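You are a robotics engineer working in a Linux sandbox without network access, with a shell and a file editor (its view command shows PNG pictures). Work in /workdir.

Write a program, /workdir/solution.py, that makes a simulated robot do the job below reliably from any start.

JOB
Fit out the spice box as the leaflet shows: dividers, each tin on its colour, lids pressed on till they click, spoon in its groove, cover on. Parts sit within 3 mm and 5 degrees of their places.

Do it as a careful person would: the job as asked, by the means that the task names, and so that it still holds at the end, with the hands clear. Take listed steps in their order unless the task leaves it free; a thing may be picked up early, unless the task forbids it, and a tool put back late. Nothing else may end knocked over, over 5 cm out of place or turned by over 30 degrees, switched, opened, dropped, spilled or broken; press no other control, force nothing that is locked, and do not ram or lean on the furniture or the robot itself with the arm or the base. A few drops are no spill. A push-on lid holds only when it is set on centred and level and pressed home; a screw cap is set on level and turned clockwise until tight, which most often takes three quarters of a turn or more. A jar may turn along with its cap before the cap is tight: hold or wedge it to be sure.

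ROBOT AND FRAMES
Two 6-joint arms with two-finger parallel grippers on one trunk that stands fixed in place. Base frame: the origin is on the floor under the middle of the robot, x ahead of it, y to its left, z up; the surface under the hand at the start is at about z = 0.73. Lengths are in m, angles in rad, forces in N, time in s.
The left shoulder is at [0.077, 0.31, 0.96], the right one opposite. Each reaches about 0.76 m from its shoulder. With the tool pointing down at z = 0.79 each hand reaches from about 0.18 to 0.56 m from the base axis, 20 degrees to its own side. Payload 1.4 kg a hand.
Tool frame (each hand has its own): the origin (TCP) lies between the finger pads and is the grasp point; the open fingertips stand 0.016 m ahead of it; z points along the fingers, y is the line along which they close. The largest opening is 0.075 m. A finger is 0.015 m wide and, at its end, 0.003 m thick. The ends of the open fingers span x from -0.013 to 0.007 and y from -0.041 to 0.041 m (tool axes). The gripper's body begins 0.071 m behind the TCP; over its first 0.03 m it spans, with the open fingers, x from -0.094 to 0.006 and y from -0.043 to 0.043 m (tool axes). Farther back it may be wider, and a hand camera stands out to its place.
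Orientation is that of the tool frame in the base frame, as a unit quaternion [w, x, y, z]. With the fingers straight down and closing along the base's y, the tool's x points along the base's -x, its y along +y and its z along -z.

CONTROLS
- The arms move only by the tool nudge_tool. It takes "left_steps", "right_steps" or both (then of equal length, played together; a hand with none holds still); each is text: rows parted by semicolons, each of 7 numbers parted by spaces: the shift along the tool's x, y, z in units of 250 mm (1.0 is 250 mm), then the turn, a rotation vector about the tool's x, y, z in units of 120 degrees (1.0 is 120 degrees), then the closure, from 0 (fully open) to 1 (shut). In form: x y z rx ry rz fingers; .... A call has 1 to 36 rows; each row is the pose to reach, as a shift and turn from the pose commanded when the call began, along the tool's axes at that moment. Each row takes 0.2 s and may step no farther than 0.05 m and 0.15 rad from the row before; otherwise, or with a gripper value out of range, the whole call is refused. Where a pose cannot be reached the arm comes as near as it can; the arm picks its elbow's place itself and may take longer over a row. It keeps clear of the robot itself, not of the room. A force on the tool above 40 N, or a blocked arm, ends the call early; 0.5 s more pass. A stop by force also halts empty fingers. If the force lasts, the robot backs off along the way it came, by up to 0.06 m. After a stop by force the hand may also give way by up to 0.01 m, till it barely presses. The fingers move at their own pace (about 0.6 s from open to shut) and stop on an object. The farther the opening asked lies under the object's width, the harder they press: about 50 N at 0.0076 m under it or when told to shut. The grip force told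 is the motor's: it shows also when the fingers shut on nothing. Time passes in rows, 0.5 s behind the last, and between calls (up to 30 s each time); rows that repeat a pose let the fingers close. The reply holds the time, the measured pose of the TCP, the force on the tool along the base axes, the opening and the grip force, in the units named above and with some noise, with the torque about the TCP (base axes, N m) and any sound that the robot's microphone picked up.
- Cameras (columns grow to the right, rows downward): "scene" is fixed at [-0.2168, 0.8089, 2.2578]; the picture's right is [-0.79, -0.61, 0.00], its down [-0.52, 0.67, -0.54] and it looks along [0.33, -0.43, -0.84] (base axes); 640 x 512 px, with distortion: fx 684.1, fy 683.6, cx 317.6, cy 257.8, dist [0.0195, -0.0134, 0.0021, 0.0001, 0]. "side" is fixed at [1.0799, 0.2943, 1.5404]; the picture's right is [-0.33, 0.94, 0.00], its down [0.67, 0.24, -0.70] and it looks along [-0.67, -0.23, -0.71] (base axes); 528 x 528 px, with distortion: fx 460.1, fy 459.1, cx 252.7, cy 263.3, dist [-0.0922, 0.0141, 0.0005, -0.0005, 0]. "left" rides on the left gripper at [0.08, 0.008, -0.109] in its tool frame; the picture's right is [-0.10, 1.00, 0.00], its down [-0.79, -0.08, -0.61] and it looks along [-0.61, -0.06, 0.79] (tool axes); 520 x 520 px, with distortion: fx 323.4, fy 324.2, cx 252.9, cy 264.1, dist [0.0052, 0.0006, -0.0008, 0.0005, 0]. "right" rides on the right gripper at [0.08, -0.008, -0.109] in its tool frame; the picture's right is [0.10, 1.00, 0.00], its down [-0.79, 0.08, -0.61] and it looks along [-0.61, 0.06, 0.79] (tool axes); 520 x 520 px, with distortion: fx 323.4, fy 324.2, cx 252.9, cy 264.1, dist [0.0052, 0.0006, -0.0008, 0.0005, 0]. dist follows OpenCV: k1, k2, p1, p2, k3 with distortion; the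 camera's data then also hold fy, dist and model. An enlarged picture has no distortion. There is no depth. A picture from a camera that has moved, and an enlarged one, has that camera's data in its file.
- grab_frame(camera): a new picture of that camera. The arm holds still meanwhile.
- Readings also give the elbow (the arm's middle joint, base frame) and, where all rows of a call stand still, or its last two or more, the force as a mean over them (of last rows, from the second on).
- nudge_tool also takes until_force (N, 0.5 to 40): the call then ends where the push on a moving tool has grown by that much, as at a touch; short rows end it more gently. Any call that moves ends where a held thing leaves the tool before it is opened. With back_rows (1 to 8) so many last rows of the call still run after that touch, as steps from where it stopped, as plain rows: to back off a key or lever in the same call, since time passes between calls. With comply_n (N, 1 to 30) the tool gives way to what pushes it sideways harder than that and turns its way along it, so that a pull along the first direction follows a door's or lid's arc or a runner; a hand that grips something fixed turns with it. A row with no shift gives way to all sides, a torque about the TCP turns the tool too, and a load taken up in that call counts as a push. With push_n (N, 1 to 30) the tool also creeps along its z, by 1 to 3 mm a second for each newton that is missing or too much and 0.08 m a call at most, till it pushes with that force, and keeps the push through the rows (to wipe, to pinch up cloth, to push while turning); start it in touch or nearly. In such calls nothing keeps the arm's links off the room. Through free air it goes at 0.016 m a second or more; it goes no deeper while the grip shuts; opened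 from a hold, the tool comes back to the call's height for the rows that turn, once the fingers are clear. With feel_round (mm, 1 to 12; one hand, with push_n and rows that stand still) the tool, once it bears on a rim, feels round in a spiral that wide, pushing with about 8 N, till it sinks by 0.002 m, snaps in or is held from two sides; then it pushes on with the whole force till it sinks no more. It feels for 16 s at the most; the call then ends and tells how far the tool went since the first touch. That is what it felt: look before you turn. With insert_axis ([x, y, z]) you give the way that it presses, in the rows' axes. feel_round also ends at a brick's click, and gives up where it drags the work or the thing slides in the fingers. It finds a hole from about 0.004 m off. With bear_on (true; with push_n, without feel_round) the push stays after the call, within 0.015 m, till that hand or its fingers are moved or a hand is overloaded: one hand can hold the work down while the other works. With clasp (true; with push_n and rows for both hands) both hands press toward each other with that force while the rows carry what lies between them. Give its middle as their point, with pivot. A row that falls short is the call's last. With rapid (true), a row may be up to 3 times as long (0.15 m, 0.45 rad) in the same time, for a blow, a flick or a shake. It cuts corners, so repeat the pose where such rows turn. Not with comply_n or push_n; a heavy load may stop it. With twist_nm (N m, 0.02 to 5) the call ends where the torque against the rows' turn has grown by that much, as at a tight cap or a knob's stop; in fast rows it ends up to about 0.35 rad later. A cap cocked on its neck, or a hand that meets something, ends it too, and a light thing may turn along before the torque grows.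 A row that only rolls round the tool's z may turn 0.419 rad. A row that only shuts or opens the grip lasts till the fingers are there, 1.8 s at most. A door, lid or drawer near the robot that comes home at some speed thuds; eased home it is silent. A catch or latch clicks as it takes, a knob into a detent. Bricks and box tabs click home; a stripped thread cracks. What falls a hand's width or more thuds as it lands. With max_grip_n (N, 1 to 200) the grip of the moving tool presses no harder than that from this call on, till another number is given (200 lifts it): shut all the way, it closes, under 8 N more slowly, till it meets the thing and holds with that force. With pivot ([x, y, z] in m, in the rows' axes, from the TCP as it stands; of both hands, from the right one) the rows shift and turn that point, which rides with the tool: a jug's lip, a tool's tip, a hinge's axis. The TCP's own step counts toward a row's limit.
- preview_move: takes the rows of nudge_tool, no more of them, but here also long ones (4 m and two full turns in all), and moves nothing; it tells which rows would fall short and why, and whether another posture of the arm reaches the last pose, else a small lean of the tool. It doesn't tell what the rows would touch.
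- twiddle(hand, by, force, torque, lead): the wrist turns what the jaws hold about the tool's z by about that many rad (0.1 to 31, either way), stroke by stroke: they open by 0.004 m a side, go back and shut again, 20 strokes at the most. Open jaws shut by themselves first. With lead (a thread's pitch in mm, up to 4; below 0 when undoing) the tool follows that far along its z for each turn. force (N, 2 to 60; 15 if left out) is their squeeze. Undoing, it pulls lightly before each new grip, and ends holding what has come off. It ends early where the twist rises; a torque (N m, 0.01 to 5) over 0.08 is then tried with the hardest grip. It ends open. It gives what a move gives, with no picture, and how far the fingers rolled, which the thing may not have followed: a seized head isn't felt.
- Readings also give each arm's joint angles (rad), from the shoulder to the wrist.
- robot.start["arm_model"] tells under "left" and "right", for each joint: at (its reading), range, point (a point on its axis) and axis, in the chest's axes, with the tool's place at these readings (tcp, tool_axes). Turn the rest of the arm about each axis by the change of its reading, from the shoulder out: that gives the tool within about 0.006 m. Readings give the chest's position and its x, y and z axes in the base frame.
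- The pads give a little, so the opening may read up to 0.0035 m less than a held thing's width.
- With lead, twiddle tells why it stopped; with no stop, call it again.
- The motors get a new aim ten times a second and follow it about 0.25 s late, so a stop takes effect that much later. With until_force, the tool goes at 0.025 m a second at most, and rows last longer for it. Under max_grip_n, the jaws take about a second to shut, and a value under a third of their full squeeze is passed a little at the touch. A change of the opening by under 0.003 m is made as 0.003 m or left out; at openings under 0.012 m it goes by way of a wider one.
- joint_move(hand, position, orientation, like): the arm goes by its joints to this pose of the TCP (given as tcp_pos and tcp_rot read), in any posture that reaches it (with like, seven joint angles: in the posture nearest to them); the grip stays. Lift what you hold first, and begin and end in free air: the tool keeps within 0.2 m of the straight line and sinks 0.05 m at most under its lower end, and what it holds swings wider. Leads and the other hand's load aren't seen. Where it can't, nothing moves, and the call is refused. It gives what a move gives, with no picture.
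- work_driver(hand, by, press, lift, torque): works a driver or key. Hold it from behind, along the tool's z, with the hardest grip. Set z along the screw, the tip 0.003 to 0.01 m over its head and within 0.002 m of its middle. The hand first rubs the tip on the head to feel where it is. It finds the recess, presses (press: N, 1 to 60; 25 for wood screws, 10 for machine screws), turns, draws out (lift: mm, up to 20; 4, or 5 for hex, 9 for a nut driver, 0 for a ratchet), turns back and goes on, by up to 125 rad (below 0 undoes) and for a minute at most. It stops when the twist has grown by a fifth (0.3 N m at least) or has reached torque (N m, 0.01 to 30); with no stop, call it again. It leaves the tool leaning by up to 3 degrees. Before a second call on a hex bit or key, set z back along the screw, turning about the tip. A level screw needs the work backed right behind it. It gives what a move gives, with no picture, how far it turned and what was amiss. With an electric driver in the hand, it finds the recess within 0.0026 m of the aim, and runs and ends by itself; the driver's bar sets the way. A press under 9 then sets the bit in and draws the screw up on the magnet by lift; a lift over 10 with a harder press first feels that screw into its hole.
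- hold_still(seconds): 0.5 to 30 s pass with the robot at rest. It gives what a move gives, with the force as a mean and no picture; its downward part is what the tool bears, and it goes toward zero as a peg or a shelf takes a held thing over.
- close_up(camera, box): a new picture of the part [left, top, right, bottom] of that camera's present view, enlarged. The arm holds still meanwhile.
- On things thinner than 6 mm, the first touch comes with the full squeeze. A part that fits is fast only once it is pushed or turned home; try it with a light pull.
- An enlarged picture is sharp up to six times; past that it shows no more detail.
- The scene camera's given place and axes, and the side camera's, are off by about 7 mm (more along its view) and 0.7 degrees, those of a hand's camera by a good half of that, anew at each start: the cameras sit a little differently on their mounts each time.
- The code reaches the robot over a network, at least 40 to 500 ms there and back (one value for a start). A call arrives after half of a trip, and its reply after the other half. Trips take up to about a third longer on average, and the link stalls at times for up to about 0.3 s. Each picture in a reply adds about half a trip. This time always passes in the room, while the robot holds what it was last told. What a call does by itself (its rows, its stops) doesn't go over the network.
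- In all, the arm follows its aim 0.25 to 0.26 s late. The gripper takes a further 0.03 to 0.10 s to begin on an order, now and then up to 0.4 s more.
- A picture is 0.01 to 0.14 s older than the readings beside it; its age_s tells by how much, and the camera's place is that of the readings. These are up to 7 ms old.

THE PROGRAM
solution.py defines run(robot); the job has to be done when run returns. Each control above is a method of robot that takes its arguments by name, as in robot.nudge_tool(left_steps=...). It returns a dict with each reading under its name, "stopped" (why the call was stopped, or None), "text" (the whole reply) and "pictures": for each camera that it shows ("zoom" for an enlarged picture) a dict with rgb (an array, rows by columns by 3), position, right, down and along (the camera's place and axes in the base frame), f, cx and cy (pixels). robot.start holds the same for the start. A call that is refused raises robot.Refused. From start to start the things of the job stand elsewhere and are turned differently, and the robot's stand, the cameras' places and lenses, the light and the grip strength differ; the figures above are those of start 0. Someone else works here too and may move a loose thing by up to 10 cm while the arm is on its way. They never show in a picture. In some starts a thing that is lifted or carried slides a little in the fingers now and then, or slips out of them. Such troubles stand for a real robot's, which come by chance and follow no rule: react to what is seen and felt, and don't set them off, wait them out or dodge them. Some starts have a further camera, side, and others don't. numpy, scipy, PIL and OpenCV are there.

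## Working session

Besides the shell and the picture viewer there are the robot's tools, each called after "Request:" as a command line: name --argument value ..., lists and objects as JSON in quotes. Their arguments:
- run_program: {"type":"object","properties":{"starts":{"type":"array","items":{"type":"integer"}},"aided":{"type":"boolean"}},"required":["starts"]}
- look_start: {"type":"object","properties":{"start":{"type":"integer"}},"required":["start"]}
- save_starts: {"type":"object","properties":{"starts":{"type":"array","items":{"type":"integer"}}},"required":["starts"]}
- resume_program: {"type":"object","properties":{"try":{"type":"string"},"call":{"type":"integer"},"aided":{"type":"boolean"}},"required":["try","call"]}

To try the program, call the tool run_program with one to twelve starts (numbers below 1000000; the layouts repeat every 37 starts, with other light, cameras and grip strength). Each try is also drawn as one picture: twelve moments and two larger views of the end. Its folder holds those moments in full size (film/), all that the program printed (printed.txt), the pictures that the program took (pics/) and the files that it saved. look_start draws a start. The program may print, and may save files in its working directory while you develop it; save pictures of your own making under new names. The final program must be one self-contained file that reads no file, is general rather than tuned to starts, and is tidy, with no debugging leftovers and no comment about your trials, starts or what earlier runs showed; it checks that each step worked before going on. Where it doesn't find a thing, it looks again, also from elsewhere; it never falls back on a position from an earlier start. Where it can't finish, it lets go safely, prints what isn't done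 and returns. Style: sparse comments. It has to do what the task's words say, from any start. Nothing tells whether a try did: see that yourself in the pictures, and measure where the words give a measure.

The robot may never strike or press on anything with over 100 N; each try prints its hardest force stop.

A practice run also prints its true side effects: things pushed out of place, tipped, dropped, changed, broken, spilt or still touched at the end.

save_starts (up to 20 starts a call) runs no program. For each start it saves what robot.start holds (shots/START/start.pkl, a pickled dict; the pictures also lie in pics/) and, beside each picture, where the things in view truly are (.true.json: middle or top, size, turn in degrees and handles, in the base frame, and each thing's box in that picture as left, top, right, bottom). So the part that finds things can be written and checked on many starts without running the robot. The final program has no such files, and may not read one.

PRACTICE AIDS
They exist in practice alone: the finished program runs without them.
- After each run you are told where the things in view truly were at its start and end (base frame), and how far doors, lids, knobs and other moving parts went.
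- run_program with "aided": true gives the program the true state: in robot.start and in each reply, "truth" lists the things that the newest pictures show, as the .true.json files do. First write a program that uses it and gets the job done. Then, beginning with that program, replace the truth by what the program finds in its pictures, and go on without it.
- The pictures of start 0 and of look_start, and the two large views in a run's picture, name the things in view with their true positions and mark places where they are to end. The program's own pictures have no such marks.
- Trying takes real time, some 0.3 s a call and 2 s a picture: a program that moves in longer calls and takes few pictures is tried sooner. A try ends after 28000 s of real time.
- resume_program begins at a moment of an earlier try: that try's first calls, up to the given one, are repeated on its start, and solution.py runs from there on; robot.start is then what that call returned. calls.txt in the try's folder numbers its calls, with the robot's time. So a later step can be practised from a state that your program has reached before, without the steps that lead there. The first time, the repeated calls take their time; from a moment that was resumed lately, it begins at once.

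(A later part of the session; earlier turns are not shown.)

```bash
cd /workdir && cat src/core.py src/kin.py src/fit.py
```

```text
import cv2
import numpy as np
from scipy.spatial import cKDTree
from scipy.spatial.transform import Rotation

UP = np.array([0.0, 0.0, 1.0])


def unit(v):
    v = np.asarray(v, float)
    return v / (np.linalg.norm(v, axis=-1, keepdims=True) + 1e-12)


def wrap(a, period=2 * np.pi):
    return (a + period / 2) % period - period / 2


def rot(w):
    return cv2.Rodrigues(np.asarray(w, float).reshape(3, 1))[0]


def rotvec(R):
    return Rotation.from_matrix(R).as_rotvec()


def frame(p=(0, 0, 0), R=None):
    T = np.eye(4)
    T[:3, 3] = p
    if R is not None:
        T[:3, :3] = R
    return T


def flat(x, y, z=0.0, yaw=0.0):
    return frame((x, y, z), rot(UP * yaw))


def inv(T):
    return frame(-T[:3, :3].T @ T[:3, 3], T[:3, :3].T)


def apply(T, P):
    return np.asarray(P, float) @ T[:3, :3].T + T[:3, 3]


def twist(d):
    return frame(d[:3], rot(d[3:]))


def untwist(T):
    return np.r_[T[:3, 3], rotvec(T[:3, :3])]


def yaw_of(T):
    return float(np.arctan2(T[1, 0], T[0, 0]))


def tilt_of(T):
    return float(np.arccos(np.clip(abs(T[2, 2]), 0, 1)))


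def orthonormal(R):
    U, _, Vt = np.linalg.svd(R)
    return U @ Vt


def from_quat(q):
    return Rotation.from_quat([q[1], q[2], q[3], q[0]]).as_matrix()


def to_quat(R):
    x, y, z, w = Rotation.from_matrix(R).as_quat()
    return [float(w), float(x), float(y), float(z)]


class View:
    """A picture with its lens and the camera's pose T in the base frame."""

    def __init__(self, pic):
        self.rgb = np.asarray(pic["rgb"])
        self.img = self.rgb.astype(np.float32)
        self.h, self.w = self.rgb.shape[:2]
        self.f = np.array([pic["f"], pic.get("fy", pic["f"])], float)
        self.c = np.array([pic["cx"], pic["cy"]], float)
        self.dist = np.array(pic.get("dist", np.zeros(5)), float)
        axes = np.column_stack([pic["right"], pic["down"], pic["along"]])
        self.told = frame(pic["position"], orthonormal(axes))
        self.T = self.told
        self.blocked = np.zeros((self.h, self.w), np.uint8)
        self.maps = None

    def pixels(self, Pc):
        """Pixels of points given in the camera's frame."""
        xy = Pc[..., :2] / np.maximum(Pc[..., 2:], 1e-4)
        if self.dist.any():
            k1, k2, p1, p2, k3 = self.dist
            x, y = xy[..., 0], xy[..., 1]
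            r2 = np.minimum(x * x + y * y, 2.0)
            s = 1 + r2 * (k1 + r2 * (k2 + r2 * k3))
            xy = np.stack([x * s + 2 * p1 * x * y + p2 * (r2 + 2 * x * x),
                           y * s + p1 * (r2 + 2 * y * y) + 2 * p2 * x * y], -1)
        return xy * self.f + self.c

    def project(self, P):
        return self.pixels(apply(inv(self.T), P))

    def bearings(self, uv):
        uv = np.asarray(uv, float)
        xy = (uv - self.c) / self.f
        for _ in range(6 if self.dist.any() else 0):
            xy = xy + (uv - self.pixels(np.concatenate([xy, np.ones_like(xy[..., :1])], -1))) / self.f
        return np.concatenate([xy, np.ones_like(xy[..., :1])], -1)

    def on_plane(self, uv, z):
        d = self.bearings(uv) @ self.T[:3, :3].T
        return self.T[:3, 3] + d * (z - self.T[2, 3]) / np.minimum(d[..., 2:], -1e-3)

    def clear(self, uv):
        """Which pixels lie in the picture and not behind the gripper."""
        u, v = np.clip(uv[..., 0], 0, self.w - 1).astype(int), np.clip(uv[..., 1], 0, self.h - 1).astype(int)
        return (u > 1) & (u < self.w - 3) & (v > 1) & (v < self.h - 3) & (self.blocked[v, u] == 0)

    def sample(self, uv, img=None):
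        img = self.img if img is None else img
        uv = np.asarray(uv, np.float32)
        n = uv.size // 2
        grid = np.zeros((max(1, -(-n // 1024)) * 1024, 2), np.float32)
        grid[:n] = uv.reshape(-1, 2)
        out = cv2.remap(img, grid.reshape(-1, 1024, 2), None, cv2.INTER_LINEAR, borderMode=cv2.BORDER_REPLICATE)
        return out.reshape((-1,) + img.shape[2:])[:n].reshape(uv.shape[:-1] + img.shape[2:])
from core import *  #dev

MOUNT = {"left": twist([0.08, 0.00796, -0.11, -0.49665, -0.54731, 1.60136]),
         "right": twist([0.08, -0.00796, -0.11, -0.53415, -0.4831, 1.41528])}
JOINTS = [0, 1, 3, 4, 5, 6]
STRETCHED = np.array([0, np.pi / 2, 0, 0, np.pi / 2, 0])
DOWN = np.diag([-1.0, 1.0, -1.0])


def pointing(yaw, lean=0.0):
    """Tool axes with the camera looking toward yaw and the fingers leaning that way."""
    return rot(UP * yaw) @ rot([0, -lean, 0]) @ DOWN


class Chain:
    """One arm's kinematics as its motors know them."""

    def __init__(self, start, name):
        m = start["arm_model"][name]
        chest = np.round(start["chest position"], 3)
        self.at = np.array(m["at"])[JOINTS]
        self.range = np.array(m["range"])[JOINTS]
        self.point = np.array(m["point"])[JOINTS] + chest
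        self.axis = unit(np.array(m["axis"])[JOINTS])
        self.tip = frame(np.array(m["tcp"]) + chest, orthonormal(np.array(m["tool_axes"]).T))
        links = self.links(STRETCHED)
        self.point = np.array([apply(T, p) for T, p in zip(links, self.point)])
        self.axis = np.round([T[:3, :3] @ a for T, a in zip(links, self.axis)])
        tip = links[-1] @ self.tip
        self.tip, self.at = frame(tip[:3, 3], np.round(tip[:3, :3])), STRETCHED
        self.base = self.point[0, :2].copy()
        self.wrist = apply(inv(self.tip), [self.point[4, 0], self.point[5, 1], self.point[5, 2]])

    def links(self, q):
        T, out = np.eye(4), []
        for p, a, turn in zip(self.point, self.axis, q - self.at):
            R = rot(a * turn)
            T = T @ frame(p - R @ p, R)
            out.append(T)
        return out

    def fk(self, q):
        return self.links(q)[-1] @ self.tip

    def axes(self, q):
        links = self.links(q)
        return (np.array([apply(T, p) for T, p in zip(links, self.point)]),
                np.array([T[:3, :3] @ a for T, a in zip(links, self.axis)]), links[-1] @ self.tip)

    def jacobian(self, q):
        P, A, T = self.axes(q)
        return np.vstack([np.cross(A, T[:3, 3] - P).T, A.T])

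    def joints(self, T):
        P = self.point
        W = apply(T, self.wrist)
        az = np.arctan2(W[1] - P[0, 1], W[0] - P[0, 0])
        R = rot(-UP * az) @ T[:3, :3]
        pitch, side = np.arctan2(-R[2, 2], R[0, 2]), np.arcsin(np.clip(R[1, 2], -1, 1))
        hand = P[4, 0] - P[3, 0]
        x = np.hypot(*(W[:2] - P[0, :2])) - (P[1, 0] - P[0, 0]) - hand * np.cos(pitch)
        z = W[2] - P[1, 2] + hand * np.sin(pitch)
        a, fore = P[2, 0] - P[1, 0], P[3] - P[2]
        b = np.hypot(fore[0], fore[2])
        c = np.clip((x * x + z * z - a * a - b * b) / (2 * a * b), -1, 1)
        bend = np.arccos(c)
        upper = np.arctan2(-z, x) - np.arctan2(b * np.sin(bend), a + b * c)
        elbow = bend + np.arctan2(fore[2], fore[0])
        rest = (rot([0, pitch, 0]) @ rot(UP * side)).T @ R @ self.tip[:3, :3].T
        roll = np.arctan2(rest[2, 1], rest[1, 1])
        return STRETCHED + [az * self.axis[0, 2], upper, elbow, wrap(pitch - upper - elbow),
                            side * self.axis[4, 2], roll * self.axis[5, 0]]

    def slack(self, q):
        """How far the joints are from a limit, or the elbow from being straight."""
        fore = self.point[3] - self.point[2]
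        return min(*(q - self.range[:, 0]), *(self.range[:, 1] - q), (q[2] - np.arctan2(fore[2], fore[0])) / 4)
from core import *  #dev

ANY, SKIP = np.zeros(3), np.full(3, np.nan)
LIGHTER = unit([1, 1, 1])
WARMER = unit([0.55, 0.2, -0.75])


class Shape:
    """A thing's edges and solids in its own frame.

    An edge has a face on its left and one on its right, and an expected change of log colour:
    `rim` from the thing to what lies behind it, `crease` from the left face to the right one.
    """

    def __init__(self):
        self.rows = np.zeros((0, 7, 3))
        self.walls, self.blocks, self.drums = [], [], []
        self.trust = 1.0

    def add(self, *columns):
        self.rows = np.concatenate([self.rows, np.stack(np.broadcast_arrays(*columns, self.trust), 1)])

    def line(self, a, b, left=UP, right=UP, rim=SKIP, crease=SKIP, step=0.004):
        a, b = np.asarray(a, float), np.asarray(b, float)
        n = max(2, round(np.linalg.norm(b - a) / step))
        self.add(a + np.outer((np.arange(n) + 0.5) / n, b - a), unit(b - a), left, right, rim, crease)

    def outline(self, corners, z, rim=SKIP, crease=SKIP, face="top", step=0.004):
        """A level polygon, anticlockwise: a solid's top or foot, a hole's mouth, or paint."""
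        for a, b in zip(corners, np.roll(corners, -1, 0)):
            a, b = np.r_[a, z], np.r_[b, z]
            self.line(a, b, *self.faces(face, unit(np.cross(b - a, UP))), rim, crease, step)

    def ring(self, r, z, rim=SKIP, crease=SKIP, face="top", at=(0, 0), n=48):
        a = np.linspace(0, 2 * np.pi, n, endpoint=False)
        out = np.column_stack([np.cos(a), np.sin(a), 0 * a])
        self.add(np.r_[at, z] + r * out, np.cross(UP, out), *self.faces(face, out), rim, crease)

    @staticmethod
    def faces(face, out):
        slope = 0.8 * out + 0.6 * UP
        return {"top": (UP, out), "foot": (out, -UP), "mouth": (-out, UP), "paint": (UP, UP), "band": (out, out),
                "above slope": (UP, slope), "below slope": (slope, out)}[face]

    def block(self, low, high):
        self.blocks.append((low, high))

    def edges(self, eye):
        """Points, tangents, expected contrasts and weights of the edges that face the eye."""
        P, D, left, right, rim, crease, trust = self.rows.transpose(1, 0, 2)
        look = unit(eye - P)
        a, b = np.sum(left * look, 1, keepdims=True), np.sum(right * look, 1, keepdims=True)
        want = np.where((a > 0) & (b > 0), crease, np.where(a > 0, rim, -rim))
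        ok = (np.maximum(a, b)[:, 0] > 0.12) & ~np.isnan(want[:, 0])
        parts = [(P[ok], D[ok], want[ok], trust[ok, 0])]
        for r, z0, z1, rim in self.walls:
            far = np.hypot(*eye[:2])
            for side in (1, -1) if far > 1.5 * r else ():
                a = np.arctan2(eye[1], eye[0]) + side * np.arccos(r / far)
                P = np.array([[r * np.cos(a), r * np.sin(a), z] for z in np.arange(z0, z1, 0.0015)])
                parts.append((P, np.tile(side * UP, (len(P), 1)), np.tile(rim, (len(P), 1)), np.ones(len(P))))
        return [np.concatenate(c) for c in zip(*parts)]

    def hides(self, eye, P, grow=0.0):
        """Which of the points P lie behind one of the solids."""
        d = P - eye
        d = np.where(np.abs(d) < 1e-9, 1e-9, d)
        end = 1 - 0.0003 / np.linalg.norm(d, axis=1)
        hidden = np.zeros(len(P), bool)
        for low, high in self.blocks:
            t0, t1 = (np.subtract(low, grow) - eye) / d, (np.add(high, grow) - eye) / d
            hidden |= np.maximum(np.minimum(t0, t1).max(1), 0) < np.minimum(np.maximum(t0, t1).min(1), end)
        for r, z0, z1 in self.drums:
            a, b = np.sum(d[:, :2] ** 2, 1), d[:, :2] @ eye[:2]
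            root = np.sqrt(np.maximum(b * b - a * (eye[:2] @ eye[:2] - (r + grow) ** 2), 0))
            t0, t1 = (z0 - grow - eye[2]) / d[:, 2], (z1 + grow - eye[2]) / d[:, 2]
            enter = np.maximum((-b - root) / a, np.minimum(t0, t1))
            hidden |= np.maximum(enter, 0) < np.minimum(np.minimum((-b + root) / a, np.maximum(t0, t1)), end)
        return hidden

    def distance(self, P):
        """How far each of the points P lies outside the solids."""
        gaps = [np.maximum(low - P, P - high) for low, high in self.blocks]
        gaps += [np.column_stack([np.hypot(P[:, 0], P[:, 1]) - r, np.maximum(z0 - P[:, 2], P[:, 2] - z1)])
                 for r, z0, z1 in self.drums]
        return np.min([np.linalg.norm(np.maximum(g, 0), axis=1) + np.minimum(g.max(1), 0) for g in gaps], 0)


class Trace:
    """A shape's visible edges in one view, with the picture's contrast across each of them."""

    def __init__(self, view, shape, T, others, reach):
        self.view = view
        eye = apply(inv(T), view.T[:3, 3])
        P, D, want, trust = shape.edges(eye)
        W = apply(T, P)
        ok = (apply(inv(view.T), W)[:, 2] > 0.02) & view.clear(view.project(W)) & ~shape.hides(eye, P, -0.0001)
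        for other, pose in others:
            ok[ok] = ~other.hides(apply(inv(pose), view.T[:3, 3]), apply(inv(pose), W[ok]), 0.001)
        along = view.project(apply(T, P + 1e-4 * D)) - view.project(W)
        scale = view.f[0] / np.linalg.norm(P - eye, axis=1)
        ok &= np.linalg.norm(along, axis=1) > 2e-5 * scale
        self.P, self.trust, self.scale, want, along = P[ok], trust[ok], scale[ok], want[ok], unit(along[ok])
        self.uv, self.normal = view.project(W[ok]), np.column_stack([-along[:, 1], along[:, 0]])
        if not ok.any():
            return
        self.span = int(np.clip(reach * np.median(self.scale), 3, 70))
        self.steps = np.arange(-self.span, self.span + 1.0)
        at = self.uv[:, None] + self.normal[:, None] * np.arange(-self.span - 2, self.span + 3)[:, None]
        strip = sum(view.sample(at + k * along[:, None]) for k in (-1.5, -0.5, 0.5, 1.5)) / 4
        self.slope = strip[:, 2:] - strip[:, :-2]
        logs = np.log(strip + 12)
        change = logs[:, 3:-1] - logs[:, 1:-3]
        score = np.where(want.any(1)[:, None], np.einsum("nsc,nc->ns", change, want), np.linalg.norm(change, axis=2))
        self.score = np.maximum(score, 0) * view.clear(at[:, 2:-2])

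    def jacobian(self, T):
        """How each edge moves across itself, in pixels, with a twist of the thing."""
        C = inv(self.view.T) @ T
        X, n = apply(C, self.P), self.normal * self.view.f
        g = np.column_stack([n, -np.sum(n * X[:, :2], 1) / X[:, 2]]) / X[:, 2:] @ C[:3, :3]
        return np.hstack([g, np.cross(self.P, g)])

    def match(self, faint):
        s, i = self.score, np.arange(len(self.P))
        peak = (s >= np.roll(s, 1, 1)) & (s >= np.roll(s, -1, 1)) & (s > faint)
        best = np.argmax(peak * s ** 0.5 * np.exp(-1.5 * (self.steps / self.span) ** 2), 1)
        self.found = peak[i, best] & (np.abs(self.steps[best]) < self.span)
        line = np.einsum("nsc,nc->ns", self.slope, unit(self.slope[i, best + 1]))
        a, b, c = line[i, best], line[i, best + 1], line[i, best + 2]
        fine = np.clip(0.5 * (c - a) / np.maximum(2 * b - a - c, 1e-3), -0.8, 0.8)
        self.seen = self.uv + self.normal * (self.steps[best] + fine)[:, None]
        self.weight = self.found * self.trust * np.minimum(s[i, best] / (3 * faint), 1)

    def miss(self, T):
        return np.sum((self.seen - self.view.project(apply(T, self.P))) * self.normal, 1)


class Fit:
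    """The pose T that lays a shape's edges on those in the views, near a guess with the spread sigma."""

    def __init__(self, views, shape, guess, sigma, others=(), search=None, reach=(0.003, 0.0015, 0.001), faint=0.05):
        self.T, self.support, self.count, self.info = guess, 0.0, 0, np.zeros((6, 6))
        self.look = lambda r: [t for t in (Trace(v, shape, self.T, others, r) for v in views) if len(t.P)]
        if search is not None:
            self.search(np.asarray(search, float))
        prior = np.diag(np.asarray(sigma, float) ** -2)
        for r in reach:
            self.traces = self.look(r)
            if not self.traces:
                self.support = self.count = 0
                return
            for t in self.traces:
                t.match(faint)
            weight = np.concatenate([t.weight for t in self.traces])
            span = np.concatenate([np.full(len(t.P), t.span) for t in self.traces])
            J = np.vstack([t.jacobian(self.T) for t in self.traces])
            for soft in (0.4, 0.3, 0.2, 0.15, 0.15):
                miss = np.concatenate([t.miss(self.T) for t in self.traces])
                w = weight / (1 + (miss / (soft * span)) ** 2) ** 2
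                self.info = (J.T * w) @ J
                pull = (J.T * w) @ miss - prior @ untwist(inv(guess) @ self.T)
                self.T = self.T @ twist(np.linalg.solve(self.info + prior, pull))
        self.good = (weight > 0) & (np.abs(miss) < np.maximum(0.3 * span, 0.9))
        self.support, self.count = self.good.mean(), int(self.good.sum())
        self.spread = np.sqrt(np.diag(np.linalg.inv(self.info + prior)))

    def search(self, half):
        """Move to the best pose on a grid of this half width in each of the six freedoms."""
        traces = self.look(0.001)
        if not traces:
            return
        lever = np.r_[1, 1, 1, np.full(3, max(np.linalg.norm(t.P, axis=1).max() for t in traces))]
        used = np.count_nonzero(half)
        cell = max((np.prod(2 * (half * lever)[half > 0]) / 6000) ** (1 / used), 0.0005)
        axes = [np.linspace(-h, h, 1 + 2 * int(np.ceil(h * k / cell))) for h, k in zip(half, lever)]
        grid = np.stack(np.meshgrid(*axes), -1).reshape(-1, 6).astype(np.float32)
        total = np.zeros(len(grid))
        for t in self.look(np.linalg.norm(half * lever) + 0.001):
            score = (t.score / (t.score + 0.2)).astype(np.float32)
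            wide = int(cell * np.median(t.scale) / 2)
            score = cv2.dilate(score, np.ones((1, 2 * wide + 1), np.uint8))
            score = np.pad(score, ((0, 0), (1, 1)))
            J = t.jacobian(self.T).astype(np.float32)
            for i in range(len(J)):
                total += score[i, np.clip(grid @ J[i] + t.span + 1.5, 0, 2 * t.span + 2).astype(int)]
        self.T = self.T @ twist(grid[np.argmax(total * (1 - 0.03 * np.sum((grid / np.maximum(half, 1e-9)) ** 2, 1)))])
```

```bash
cd /workdir && cat src/tones.py src/shapes.py src/find.py src/things.py src/calib.py src/plan0.py
```

```text
from core import *  #dev

# Log colour of each material: red less green, blue less green, green less the table's; then their spreads.
MATERIALS = {
    "table": (0.16, -0.29, 0.0, 0.06, 0.09, 0.6),
    "red": (0.9, -0.1, -0.9, 0.28, 0.15, 0.6),
    "yellow": (0.19, -1.15, -0.1, 0.12, 0.35, 0.7),
    "green": (-0.55, -0.53, -0.3, 0.3, 0.2, 0.6),
    "blue": (-0.33, 0.45, -0.55, 0.25, 0.25, 0.6),
    "purple": (0.35, 0.52, -0.75, 0.18, 0.28, 0.6),
    "black": (0.02, -0.01, -1.0, 0.09, 0.12, 0.5),
    "felt": (0.9, 0.2, -1.1, 0.3, 0.15, 0.6),
    "brown": (0.36, -0.17, -0.75, 0.15, 0.1, 0.45),
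    "steel": (-0.02, 0.0, 0.05, 0.08, 0.1, 0.5),
    "paper": (0.01, -0.03, 0.1, 0.07, 0.1, 0.5),
    "knob": (0.0, 0.0, -0.85, 0.1, 0.12, 0.3),
    "brass": (0.18, -0.75, 0.0, 0.15, 0.25, 0.7),
    "cinnamon": (0.45, -0.26, -0.68, 0.08, 0.08, 0.35),
    "ginger": (0.18, -0.38, -0.08, 0.05, 0.06, 0.35),
    "seeds": (-0.05, -0.5, -0.18, 0.09, 0.09, 0.45),
    "pepper": (0.05, -0.02, -1.12, 0.06, 0.07, 0.35),
    "cloves": (0.21, -0.07, -1.05, 0.06, 0.07, 0.35),
}
FILLINGS = {"red": "cinnamon", "yellow": "ginger", "green": "seeds", "blue": "seeds", "black": "pepper",
            "purple": "cloves"}


def tones(view):
    """Log colours with the camera's cast and exposure taken out, judged by the table's wood."""
    logs = np.log(cv2.GaussianBlur(view.img, (0, 0), 0.7) + 10)
    out = np.dstack([logs[..., 0] - logs[..., 1], logs[..., 2] - logs[..., 1], logs[..., 1]])
    some = out[::4, ::4][(view.blocked[::4, ::4] == 0) & (view.img[::4, ::4].max(2) < 250)]
    some, wood = some[some[:, 2] > np.log(70)], np.array([0.16, -0.29, np.log(140)])
    found = wood
    for radius in (0.2, 0.12, 0.1):
        near = some[np.linalg.norm(some[:, :2] - found[:2], axis=1) < radius]
        found = np.median(near, 0) if len(near) > 150 else found
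    return (out - found + [*wood[:2], 0]).astype(np.float32)


def likeness(view, material):
    if view.maps is None:
        view.maps = {"tones": tones(view)}
    if material == "bare" and material not in view.maps:
        light = cv2.GaussianBlur(view.maps["tones"][..., 2], (0, 0), 1.2)
        edges = cv2.dilate(np.abs(light - cv2.GaussianBlur(light, (0, 0), 3)), np.ones((5, 5), np.uint8))
        view.maps[material] = likeness(view, "table") / (1 + (edges / 0.05) ** 4)
    if material not in view.maps:
        m = np.array(MATERIALS[material], np.float32)
        d = np.sum(((view.maps["tones"] - m[:3]) / m[3:]) ** 2, 2)
        view.maps[material] = 1 / (1 + (d / 2) ** 3)
    return view.maps[material]
from fit import *  #dev
from tones import *  #dev
import functools  #dev

TABLE = 0.73
FLOOR = 0.01
SPOTS = {"red": (0.06, 0.03), "yellow": (0.0, 0.03), "green": (-0.06, 0.03),
         "blue": (0.06, -0.03), "black": (0.0, -0.03), "purple": (-0.06, -0.03)}
FINGER = np.array([[6.3, 23.5, -52.4], [5.5, 7.7, -12.4], [5.4, 2.9, 15.2], [4.4, 0.5, 15.7],
                   [-6.1, 0.5, 15.7], [-18.9, 0.45, 1.25], [-54, 2.7, -38.6]]) / 1000


def finger_shape(opening):
    s = Shape()
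    for side in (1, -1):
        V = ((FINGER + [0, opening / 2, 0]) * [1, side, 1])[::side]
        for a, b in zip(V, V[1:]):
            s.line(a, b, [1, 0, 0], [1, 0, 0], crease=LIGHTER, step=0.0012 if max(a[2], b[2]) > 0.01 else 0.003)
    return s


def gripper_parts(opening):
    """Convex sets of points, in the tool's frame, that hold the fingers and the gripper's body."""
    parts = [np.array([[x, y, z] for x in (-0.09, 0.006) for y in (-0.05, 0.05) for z in (-0.069, -0.11)])]
    for side in (1, -1):
        V = np.vstack([FINGER, [[0.007, 0.002, -0.07], [0.007, 0.025, -0.07], [-0.07, 0.025, -0.07],
                                [-0.07, 0.002, -0.07], [0.0055, 0, -0.0124], [-0.031, 0, -0.0124]]])
        V = (V + [0, opening / 2, 0]) * [1, side, 1]
        parts += [V[V[:, 2] > -0.013], V[V[:, 2] < -0.012]]
    return parts


@functools.cache
def hand_points(opening):
    """Points on the hand in the tool's frame, and how much room each one wants."""
    z = np.r_[15.7, 13:-12:-3, -16:-71:-9] / 1000
    back = np.interp(-z, -FINGER[4:, 2], FINGER[4:, 0])
    thick = np.interp(-z, -FINGER[2::-1, 2], FINGER[2::-1, 1])
    finger = np.array([[0.0055 + (b - 0.0055) * s, opening / 2 + t * k, h]
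                       for h, b, t in zip(z, back, thick) for s in np.linspace(0, 1, 5) for k in (0, 1)])
    body = np.vstack([lattice((-0.094, -0.045, -0.2), (0.006, 0.045, -0.071), 0.022),
                      lattice((0.03, -0.03, -0.15), (0.1, 0.03, -0.1), 0.022)])
    P = np.vstack([finger, finger * [1, -1, 1], body])
    return P, np.clip(-0.1 * P[:, 2], 0, 0.01)


def lattice(low, high, step):
    axes = [np.linspace(a, b, int((b - a) / step + 1.5)) for a, b in zip(low, high)]
    return np.stack(np.meshgrid(*axes), -1).reshape(-1, len(axes))


def oblong(x0, x1, y0, y1):
    return np.array([[x0, y0], [x1, y0], [x1, y1], [x0, y1]])


def contrast(inside, outside):
    """The direction of the change in log colour from one material to another."""
    a, b, light = np.subtract(MATERIALS[outside][:3], MATERIALS[inside][:3])
    return unit([light + a, light, light + b])


def box_shape():
    """The box, from the middle of its six spots on its floor."""
    s = Shape()
    s.trust = 3
    for colour, at in SPOTS.items():
        s.ring(0.0227, 0, crease=contrast(colour, "table"), face="paint", at=at, n=28)
    s.trust = 1
    s.outline(oblong(-0.0878, 0.0878, -0.0578, 0.0578), 0, crease=-LIGHTER, face="paint")
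    s.trust = 0.3
    s.outline(oblong(-0.0877, 0.0877, -0.0578, 0.0578), 0.028, rim=LIGHTER, crease=LIGHTER, face="mouth")
    s.outline(oblong(-0.0621, 0.0621, -0.0943, -0.064), 0.028, rim=ANY, crease=LIGHTER, face="mouth")
    lip, shoulder = oblong(-0.0932, 0.0932, -0.0998, 0.0632), oblong(-0.0994, 0.0994, -0.106, 0.0694)
    s.outline(lip, 0.027, crease=-LIGHTER)
    s.trust = 0.6
    s.outline(lip, 0.0278, rim=LIGHTER, face="above slope")
    s.outline(shoulder, 0.02, rim=LIGHTER, crease=-LIGHTER, face="below slope")
    for x0, x1, y0, y1, z in [(-93, -88, -99.5, 63, 27.5), (88, 93, -99.5, 63, 27.5),
                              (-93, 93, 58, 63, 27.5), (-93, 93, -64, -58, 27.5),
                              (-93, 93, -99.5, -94.5, 27.5), (-99, -93, -106, 69, 20),
                              (93, 99, -106, 69, 20), (-99, 99, 63, 69, 20),
                              (-99, 99, -106, -94.5, 20), (-99, 99, -106, 69, 0)]:
        s.block(np.array([x0, y0, -10]) / 1000, np.array([x1, y1, z]) / 1000)
    return s


def tin_shape(colour):
    s = Shape()
    label = LIGHTER if colour == "black" else contrast(colour, "table")
    s.ring(0.02367, 0.0075, crease=label, face="band", n=36)
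    s.ring(0.02367, 0.0315, crease=-label, face="band", n=36)
    s.walls.append((0.02367, 0.008, 0.03, label))
    s.ring(0.0212, 0.042, crease=LIGHTER, rim=-LIGHTER, face="mouth")
    s.ring(0.02236, 0.042, rim=ANY, crease=ANY)
    s.drums += [(0.022, 0, 0.0417), (0.0234, 0, 0.0345)]
    return s


def lid_shape():
    s = Shape()
    s.ring(0.02456, 0.0085, rim=WARMER, crease=-LIGHTER)
    s.ring(0.00715, 0.0233, rim=LIGHTER, n=24)
    s.ring(0.006, 0.0085, rim=LIGHTER, face="foot", n=16)
    s.walls.append((0.00715, 0.018, 0.023, LIGHTER))
    s.drums += [(0.0056, 0.008, 0.017), (0.007, 0.017, 0.023), (0.0245, 0, 0.0082)]
    return s


def divider_shape(half, notches=()):
    """A divider, from the middle of its lower edge."""
    s = Shape()
    ends = [-half, *(x + dx for x in notches for dx in (-0.003, 0.003)), half]
    for x0, x1 in zip(ends[::2], ends[1::2]):
        s.outline(oblong(x0 + 0.0002, x1 - 0.0002, -0.0024, 0.0024), 0.0258, rim=ANY, crease=-LIGHTER, step=0.0015)
    s.outline(oblong(-half, half, -0.0024, 0.0024), 0.0002, rim=ANY, face="foot", step=0.003)
    s.block((-half + 0.0005, -0.0021, 0.0005), (half - 0.0005, 0.0021, 0.0255))
    return s


def rack_shape():
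    s = Shape()
    s.outline(oblong(-0.054, 0.054, -0.0475, 0.0475), 0.006, rim=contrast("brown", "table"))
    for x0, x1 in ((-0.0475, -0.0365), (0.0365, 0.0475)):
        for y0, y1 in ((-0.0475, -0.0375), (-0.0305, -0.0035), (0.0035, 0.0305), (0.0375, 0.0475)):
            s.outline(oblong(x0, x1, y0, y1), 0.016, crease=-LIGHTER, rim=ANY)
            s.block((x0 + 0.001, y0 + 0.001, 0), (x1 - 0.001, y1 - 0.001, 0.015))
    s.block((-0.053, -0.0465, 0), (0.053, 0.0465, 0.005))
    return s


def spoon_shape():
    """The spoon, from the middle of its length, with its bowl toward +x."""
    s = Shape()
    handle = [[0.023, 0.00237, 0.0034], [-0.0538, 0.00424, 0.0025], [-0.0538, -0.00424, 0.0025], [0.023, -0.00237, 0.0034]]
    for a, b in zip(handle, handle[1:]):
        s.line(a, b, crease=WARMER, step=0.002)
    a = np.linspace(-2.8, 2.8, 36)
    s.add(np.column_stack([0.0383 + 0.0152 * np.cos(a), 0.01055 * np.sin(a), 0.0062 + 0 * a]),
          unit(np.column_stack([-0.0152 * np.sin(a), 0.01055 * np.cos(a), 0 * a])), UP, UP, SKIP, WARMER)
    s.block((-0.054, -0.004, 0), (0.023, 0.004, 0.002))
    s.block((0.025, -0.009, 0), (0.052, 0.009, 0.003))
    return s


def cover_shape():
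    s = Shape()
    s.outline(oblong(-0.0995, 0.0995, -0.08775, 0.08775), 0.051, rim=LIGHTER, crease=-LIGHTER)
    s.outline(oblong(-0.0995, 0.0995, -0.08775, 0.08775), 0, rim=LIGHTER, face="foot")
    gold = contrast("brass", "brown")
    s.outline(oblong(-0.0875, 0.0875, -0.0765, 0.0765), 0.051, crease=gold, face="paint")
    s.outline(oblong(-0.0852, 0.0852, -0.0742, 0.0742), 0.051, crease=-gold, face="paint")
    s.ring(0.014, 0.052, crease=gold, face="paint", n=24)
    s.ring(0.0112, 0.074, rim=ANY, n=24)
    s.drums += [(0.007, 0.05, 0.066), (0.011, 0.066, 0.0735)]
    s.block((-0.099, -0.087, 0), (0.099, 0.087, 0.0505))
    return s


def leaflet_shape():
    """The leaning leaflet and its stand as steps, from the middle of its lower edge."""
    s = Shape()
    for z in np.arange(0, 0.26, 0.02):
        s.block((0.577 * z, -0.215, 0), (0.25, 0.215, z + 0.02))
    return s
from shapes import *  #dev

AREA = (0.12, 0.86, -0.52, 0.62)


def patch(x0, x1, y0, y1, step):
    return lattice((x0, y0), (x1, y1), step)


def disc(r1, step, r0=0.0):
    P = patch(-r1, r1, -r1, r1, step)
    return P[(np.hypot(*P.T) <= r1 * 1.01) & (np.hypot(*P.T) >= r0)]


class Plan:
    """Views laid onto level planes and averaged, where patterns of materials can be sought."""

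    def __init__(self, views, area=AREA, cell=0.004, edge=0.15):
        self.views, self.cell, self.edge = views, cell, int(edge / cell) + 1
        xs, ys = (np.arange(a - self.edge * cell, b + self.edge * cell, cell) for a, b in (area[:2], area[2:]))
        self.xy = np.stack(np.meshgrid(xs, ys, indexing="ij"), -1)
        self.planes, self.layers = {}, {}

    def layer(self, material, z):
        """How like the material things look at height z; at (z, r), on the near side of an upright drum."""
        if z not in self.planes:
            height, radius = z if isinstance(z, tuple) else (z, 0)
            P = np.dstack([self.xy, np.full(self.xy.shape[:2], TABLE + height)])
            self.planes[z] = []
            for view in self.views:
                level = unit(view.T[:3, 3] - P) * [1, 1, 0]
                X = apply(inv(view.T), P + radius * unit(level))
                uv = view.pixels(X).astype(np.float32)
                weight = view.clear(uv) * (X[..., 2] > 0.03) * np.clip(0.4 / np.linalg.norm(X, axis=2), 0, 1) ** 2
                if radius:
                    weight *= np.clip(3 * np.linalg.norm(level, axis=2) - 0.6, 0, 1)
                self.planes[z].append((view, uv, weight.astype(np.float32)))
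        if (material, z) not in self.layers:
            total = sum(w * cv2.remap(likeness(v, material), uv, None, cv2.INTER_LINEAR) for v, uv, w in self.planes[z])
            self.layers[material, z] = (total + 0.015) / (sum(w for _, _, w in self.planes[z]) + 0.05)
        return self.layers[material, z]

    def scores(self, pattern, yaw=0.0):
        b, (n, m) = self.edge, self.xy.shape[:2]
        score = np.ones((n - 2 * b, m - 2 * b), np.float32)
        for material, z, points, weight in pattern:
            layer, total = self.layer(material, z), np.zeros_like(score)
            for i, j in np.rint(points @ rot(UP * yaw)[:2, :2].T / self.cell).astype(int):
                total += layer[b + i:n - b + i, b + j:m - b + j]
            score *= (total / len(points) * 0.95 + 0.05) ** weight
        return score

    def bare(self):
        """The places where the table shows nothing but its wood."""
        return self.xy[self.layer("bare", 0.0) > 0.55]

    def seek(self, pattern, yaws=(0.0,), count=1, apart=0.04, taken=None):
        """The best places for a pattern, as (score, x, y, yaw); taken(xy) tells which are ruled out."""
        stack = np.array([self.scores(pattern, yaw) for yaw in yaws])
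        best, turn, found = stack.max(0), stack.argmax(0), []
        xy = self.xy[self.edge:-self.edge, self.edge:-self.edge]
        if taken:
            best[taken(xy.reshape(-1, 2)).reshape(best.shape)] = -9
        for _ in range(count):
            at = np.unravel_index(np.argmax(best), best.shape)
            found.append((float(best[at]), *xy[at], yaws[turn[at]]))
            best[np.linalg.norm(xy - xy[at], axis=2) < apart] = -9
        return found


def bars(half, ys, step=0.008):
    return np.vstack([patch(-half, half, y, y, step) for y in ys])


def border(x, y, step):
    return np.vstack([bars(x, (-y, y), step), bars(y, (-x, x), step)[:, ::-1]])


BOX_PATTERN = ([(colour, FLOOR, disc(0.014, 0.014) + at, 0.08) for colour, at in SPOTS.items()]
               + [("felt", 0.028, bars(0.05, (-0.085, -0.073), 0.012), 0.25),
                  ("brown", 0.034, border(0.093, 0.0815, 0.015) - [0, 0.0185], 0.27)])
LID_PATTERN = [("steel", 0.008, disc(0.02, 0.004, 0.014), 0.5), ("knob", 0.018, disc(0.004, 0.004), 0.3),
               ("table", 0.008, disc(0.04, 0.008, 0.033), 0.2)]
RACK_PATTERN = [("brown", 0.008, bars(0.048, [-0.017]), 0.25), ("brown", 0.008, bars(0.048, [0.017]), 0.25),
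                ("table", 0.028, bars(0.048, (-0.034, 0, 0.034)), 0.2), ("table", 0.008, border(0.072, 0.068, 0.016), 0.3)]
COVER_PATTERN = [("brown", 0.051, border(0.094, 0.082, 0.024), 0.4), ("brass", 0.064, disc(0.006, 0.004), 0.3),
                 ("table", 0.051, border(0.108, 0.098, 0.024), 0.3)]
SPOON_PATTERN = [("steel", 0.008, patch(-0.048, 0.02, 0, 0, 0.004), 0.3), ("steel", 0.008, disc(0.007, 0.004) + [0.038, 0], 0.3),
                 ("table", 0.008, patch(-0.048, 0.016, 0.014, 0.014, 0.008), 0.2),
                 ("table", 0.008, patch(-0.048, 0.016, -0.014, -0.014, 0.008), 0.2)]
LEAFLET_PATTERN = [("paper", 0.012, patch(0.007, 0.007, -0.2, 0.2, 0.016), 0.3),
                   ("paper", 0.05, np.array([[0.029, y] for y in (-0.195, -0.17, -0.03, 0.025, 0.17, 0.195)]), 0.3),
                   ("table", 0.0, patch(-0.008, -0.008, -0.2, 0.2, 0.016), 0.2),
                   ("table", 0.012, np.array([[x, y] for x in (0, 0.016) for y in (-0.23, 0.23)]), 0.2)]


def tin_pattern(colour):
    return [(FILLINGS[colour], 0.035, disc(0.012, 0.004), 0.4), (colour, (0.019, 0.0237), disc(0.004, 0.004), 0.4),
            ("table", 0.035, disc(0.048, 0.008, 0.04), 0.2)]
from find import *  #dev

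RESTING = [0.02, 0.02, 0.002, 0.004, 0.004, 0.3]
PLATE = ((-0.3, -0.45, 0.8), (0.15, 0.45, 0.89))


def turns(count, period=2 * np.pi):
    return np.arange(count) * period / count


class Thing:
    """Something on the table, with its pose T once it has been found."""

    def __init__(self, name, shape, pattern=None, radius=0.024, yaws=(0.0,), doubts=(0.0,)):
        self.name, self.shape, self.pattern, self.radius = name, shape, pattern, radius
        self.yaws, self.doubts = yaws, doubts
        self.T, self.home, self.done = None, None, False
        self.riders = []

    def put(self, T):
        self.T = T
        for rider, seat in self.riders:
            rider.put(T @ seat)


class World:
    """The things, where they stand, and the room that they leave."""

    def __init__(self):
        self.box = Thing("box", box_shape(), BOX_PATTERN, 0.1, turns(60))
        self.rack = Thing("rack", rack_shape(), RACK_PATTERN, 0.055, turns(24, np.pi), turns(2))
        self.cover = Thing("cover", cover_shape(), COVER_PATTERN, 0.1, turns(24, np.pi), turns(2, np.pi))
        self.spoon = Thing("spoon", spoon_shape(), SPOON_PATTERN, 0.005, turns(90), turns(2))
        self.leaflet = Thing("leaflet", leaflet_shape(), LEAFLET_PATTERN, 0.2, np.linspace(-0.6, 0.6, 31))
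        self.dividers = [Thing("long divider", divider_shape(0.09, (-0.03, 0.03))),
                         Thing("first short divider", divider_shape(0.06)),
                         Thing("second short divider", divider_shape(0.06))]
        self.tins = {colour: Thing(f"{colour} tin", tin_shape(colour), tin_pattern(colour)) for colour in SPOTS}
        self.lids = [Thing("lid", lid_shape(), LID_PATTERN) for _ in SPOTS]
        self.rack.riders = [(d, flat(0, y, 0.006)) for d, y in zip(self.dividers, (0.034, 0, -0.034))]
        self.things = [self.box, self.leaflet, self.cover, self.rack, *self.dividers, self.spoon,
                       *self.tins.values(), *self.lids]
        self.wall = AREA[2]

    def others(self, *these):
        return [t for t in self.things if t.T is not None and t not in these]

    def around(self, thing, T):
        """Shapes and poses of what may hide a thing at T."""
        return [(t.shape, t.T) for t in self.others(thing, self.leaflet, *(r for r, _ in thing.riders))
                if np.linalg.norm(t.T[:2, 3] - T[:2, 3]) < t.radius + thing.radius + 0.1]

    def distance(self, P, things):
        gap = np.full(len(P), 1.0)
        for t in things:
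            near = np.linalg.norm(P[:, :2] - t.T[:2, 3], axis=1) < 1.5 * t.radius + 0.09
            if near.any():
                gap[near] = np.minimum(gap[near], t.shape.distance(apply(inv(t.T), P[near])))
        return gap

    def clearance(self, P, room, *ignored):
        """The least gap between points, less the room that each wants, and anything around."""
        plate = np.maximum(PLATE[0] - P, P - PLATE[1]).max(1)
        fixed = np.minimum(np.minimum(P[:, 1] - self.wall - 0.01, plate), P[:, 2] - TABLE + 0.003)
        return float(np.min(np.minimum(fixed, self.distance(P, self.others(*ignored))) - room))

    def outline(self, thing):
        """A thing's shape together with the shapes of those that ride on it."""
        s = Shape()
        s.walls, s.drums, s.blocks, s.rows = thing.shape.walls, thing.shape.drums, list(thing.shape.blocks), thing.shape.rows
        for rider, seat in thing.riders if thing is self.rack else ():
            s.rows = np.concatenate([s.rows, rider.shape.rows[::2] + np.outer(np.arange(7) == 0, seat[:3, 3])])
            s.blocks += [np.add(b, seat[:3, 3]) for b in rider.shape.blocks]
        return s

    def best_views(self, thing, T, views, count):
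        def worth(view):
            P = apply(T, thing.shape.rows[::4, 0])
            seen = view.clear(view.project(P)) & (apply(inv(view.T), P)[:, 2] > 0.03)
            return seen.mean() ** 2 * unit(view.T[:3, 3] - T[:3, 3])[2] / np.linalg.norm(view.T[:3, 3] - T[:3, 3])
        return [v for v in sorted(views, key=worth, reverse=True)[:count] if worth(v) > 0.05]

    def fit(self, thing, T, view, within=0.012, turn=0.08):
        """Fit a thing that stands on the table to one view."""
        sigma = np.array(RESTING)
        if len(thing.yaws) == 1:
            sigma[5], turn = 0.001, 0
        if thing is self.spoon:
            sigma[2:5] = 0.005, 0.1, 0.15
        return Fit([view], self.outline(thing), T, sigma, self.around(thing, T), [within, within, 0, 0, 0, turn])

    def locate(self, thing, plan, count=3):
        """Find a thing in the plan's views; returns how sure that is, from 0 to 1."""
        solid = [t for t in self.others(thing, self.spoon, *self.dividers) if not t.done]

        def taken(xy):
            P = np.column_stack([xy, np.full(len(xy), TABLE + 0.005)])
            return (self.distance(P, solid) < 0.5 * min(thing.radius, 0.04)) | (xy[:, 1] < self.wall)

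        sure, places = 0.0, plan.seek(thing.pattern, thing.yaws, count, taken=taken)
        for score, x, y, yaw in places:
            for doubt in thing.doubts if score > max(0.42, 0.8 * places[0][0]) else ():
                T = flat(x, y, TABLE + FLOOR * (thing is self.box), yaw + doubt)
                fits = [self.fit(thing, T, view, 0.018, 0.12) for view in self.best_views(thing, T, plan.views, 2)]
                fits = [f for f in fits if f.count > 12]
                if fits and score * np.mean([f.support for f in fits]) > sure:
                    sure, best = score * np.mean([f.support for f in fits]), max(fits, key=lambda f: f.support * f.count ** 0.5)
        if sure:
            thing.put(best.T)
        return sure

    def find_room(self, views):
        """Find the leaflet, and the wall where the table ends on the right."""
        plan = Plan(views, (*AREA[:1], 0.95, -0.7, 0.6), 0.008, 0.25)
        _, x, y, yaw = plan.seek(LEAFLET_PATTERN, self.leaflet.yaws)[0]
        self.leaflet.put(flat(x, y, TABLE, yaw))
        rows = (plan.xy[:, 0, 0] > 0.3) & (plan.xy[:, 0, 0] < 0.7)
        wood = np.percentile(plan.layer("table", 0.0)[rows], 70, axis=0) > 0.5
        self.wall = plan.xy[0, np.argmax(wood), 1]
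from arm import *  #dev
from find import *  #dev

BOX = box_shape()
LEVEL = [0, 1, 5]


def find_mount(arm, views):
    """Set where the camera sits on the gripper, from the outline of the open fingers."""
    for view in views:
        view.T, view.blocked[:] = MOUNT[arm.name], 0
        view.blocked[355:] = 1
    fit = Fit(views, finger_shape(views[0].opening), np.eye(4), [0.004] * 3 + [0.004] * 3,
              search=[0.013, 0.009, 0.013, 0, 0, 0])
    if fit.support > 0.5:
        arm.mount = inv(fit.T) @ MOUNT[arm.name]
    for view in views:
        arm.place(view)
    return fit.support


def sight_box(view, area=AREA):
    """The empty box in one view of an arm whose errors may still be unknown."""
    score, x, y, yaw = Plan([view], area, 0.006).seek(BOX_PATTERN, np.arange(60) * np.pi / 30)[0]
    if score < 0.4:
        return None
    fit = Fit([view], BOX, flat(x, y, TABLE + FLOOR, yaw), [0.02] * 3 + [0.05] * 3,
              reach=(0.012, 0.008, 0.005, 0.003, 0.002, 0.0015))
    return fit if fit.support > 0.6 and fit.count > 120 else None


def calibrate(arms, sightings, box):
    """Fit the arms' errors and the box's place so that all sightings agree; returns the box and their misses."""
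    n = len(ERROR_SPREAD)
    prior = np.r_[np.tile(ERROR_SPREAD, len(arms)) ** -2, 0, 0, 0]
    noise = np.diag(np.repeat([0.0008, 0.0021], 3) ** 2)
    for _ in range(4):
        H = np.diag(prior)
        pull = -prior * np.concatenate([arm.errors - ERROR_MEAN for arm in arms] + [np.zeros(3)])
        misses = []
        for view, seen, info in sightings:
            arm, told = view.arm, view.told @ inv(MOUNT[view.arm.name])
            tool = arm.true(told)
            miss = untwist(inv(box) @ tool @ arm.mount @ seen)
            S = arm.sensitivity(told)[1]
            S[:3] += np.cross(S[3:].T, box[:3, 3] - tool[:3, 3]).T
            J = np.hstack([np.kron(np.eye(2), box[:3, :3].T) @ S * (a is arm) for a in arms] + [-np.eye(6)[:, LEVEL]])
            W = np.linalg.inv(np.linalg.inv(info) + noise)
            W /= max(1, miss @ W @ miss / 25) ** 0.5
            H += J.T @ W @ J
            pull -= J.T @ W @ miss
            misses.append(miss)
        step = np.linalg.solve(H, pull)
        for i, arm in enumerate(arms):
            arm.errors += step[i * n:(i + 1) * n]
        box = box @ flat(step[-3], step[-2], 0, step[-1])
    return box, np.array(misses)
from arm import *  #dev

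SURVEY = {"left": [(0.3, 0.1, 0.2), (0.3, 0.1, -0.15), (-0.4, -0.3, -0.15), (-0.4, -0.3, 0.3), (-0.9, -0.8, 0.1)],
          "right": [(0.2, -0.25, 0.3), (0.2, -0.1, -0.15), (0.8, 0.5, -0.15), (0.8, 0.3, 0.3), (0.8, 0.8, 0.25)]}
PARK = {"left": 0.35, "right": 0.15}


def survey_pose(arm, bearing, yaw, lean):
    r = 0.29 + 0.2 * lean
    return frame(np.r_[arm.chain.base + r * np.array([np.cos(bearing), np.sin(bearing)]), 0.97], pointing(yaw, lean))


def park_pose(arm):
    return survey_pose(arm, PARK[arm.name], PARK[arm.name] * 0, 0.0)


def gazing(arm, point, R, distance, row=130):
    """The tool's pose with these axes from which its camera has the point in the given row."""
    ray = R @ arm.mount[:3, :3] @ unit([0, (row - 264) / 324, 1])
    return frame(point - distance * ray - R @ arm.mount[:3, 3], R)


def calibration_poses(arm, centre, count):
    """Poses that see the box and together tell the most about the arm's errors."""
    rng = np.random.default_rng(0)
    bearing = np.arctan2(*(centre[:2] - arm.chain.base)[::-1])
    poses = []
    for yaw, lean, side, distance in rng.uniform([-1.7, -0.25, -0.5, 0.25], [1.7, 0.55, 0.5, 0.36], (1500, 4)):
        T = gazing(arm, centre, pointing(bearing + yaw, lean) @ rot([side, 0, 0]), distance)
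        steep = (T @ arm.mount)[2, 3] - centre[2] > 0.72 * distance
        if steep and T[2, 3] > TABLE + 0.14 and 0.27 < T[0, 3] < centre[0] + 0.02 and arm.reaches(T, 0.12):
            poses.append(T)
    rows = [arm.sensitivity(T)[1] * ERROR_SPREAD / np.repeat([0.0007, 0.002], 3)[:, None] for T in poses[:120]]
    info, chosen = np.eye(len(ERROR_SPREAD)), []
    for _ in range(count):
        best = int(np.argmax([np.linalg.slogdet(info + J.T @ J)[1] for J in rows]))
        J = rows.pop(best)
        info += J.T @ J
        chosen.append(poses.pop(best))
    return sorted(chosen, key=lambda T: arm.chain.joints(T)[5])
```

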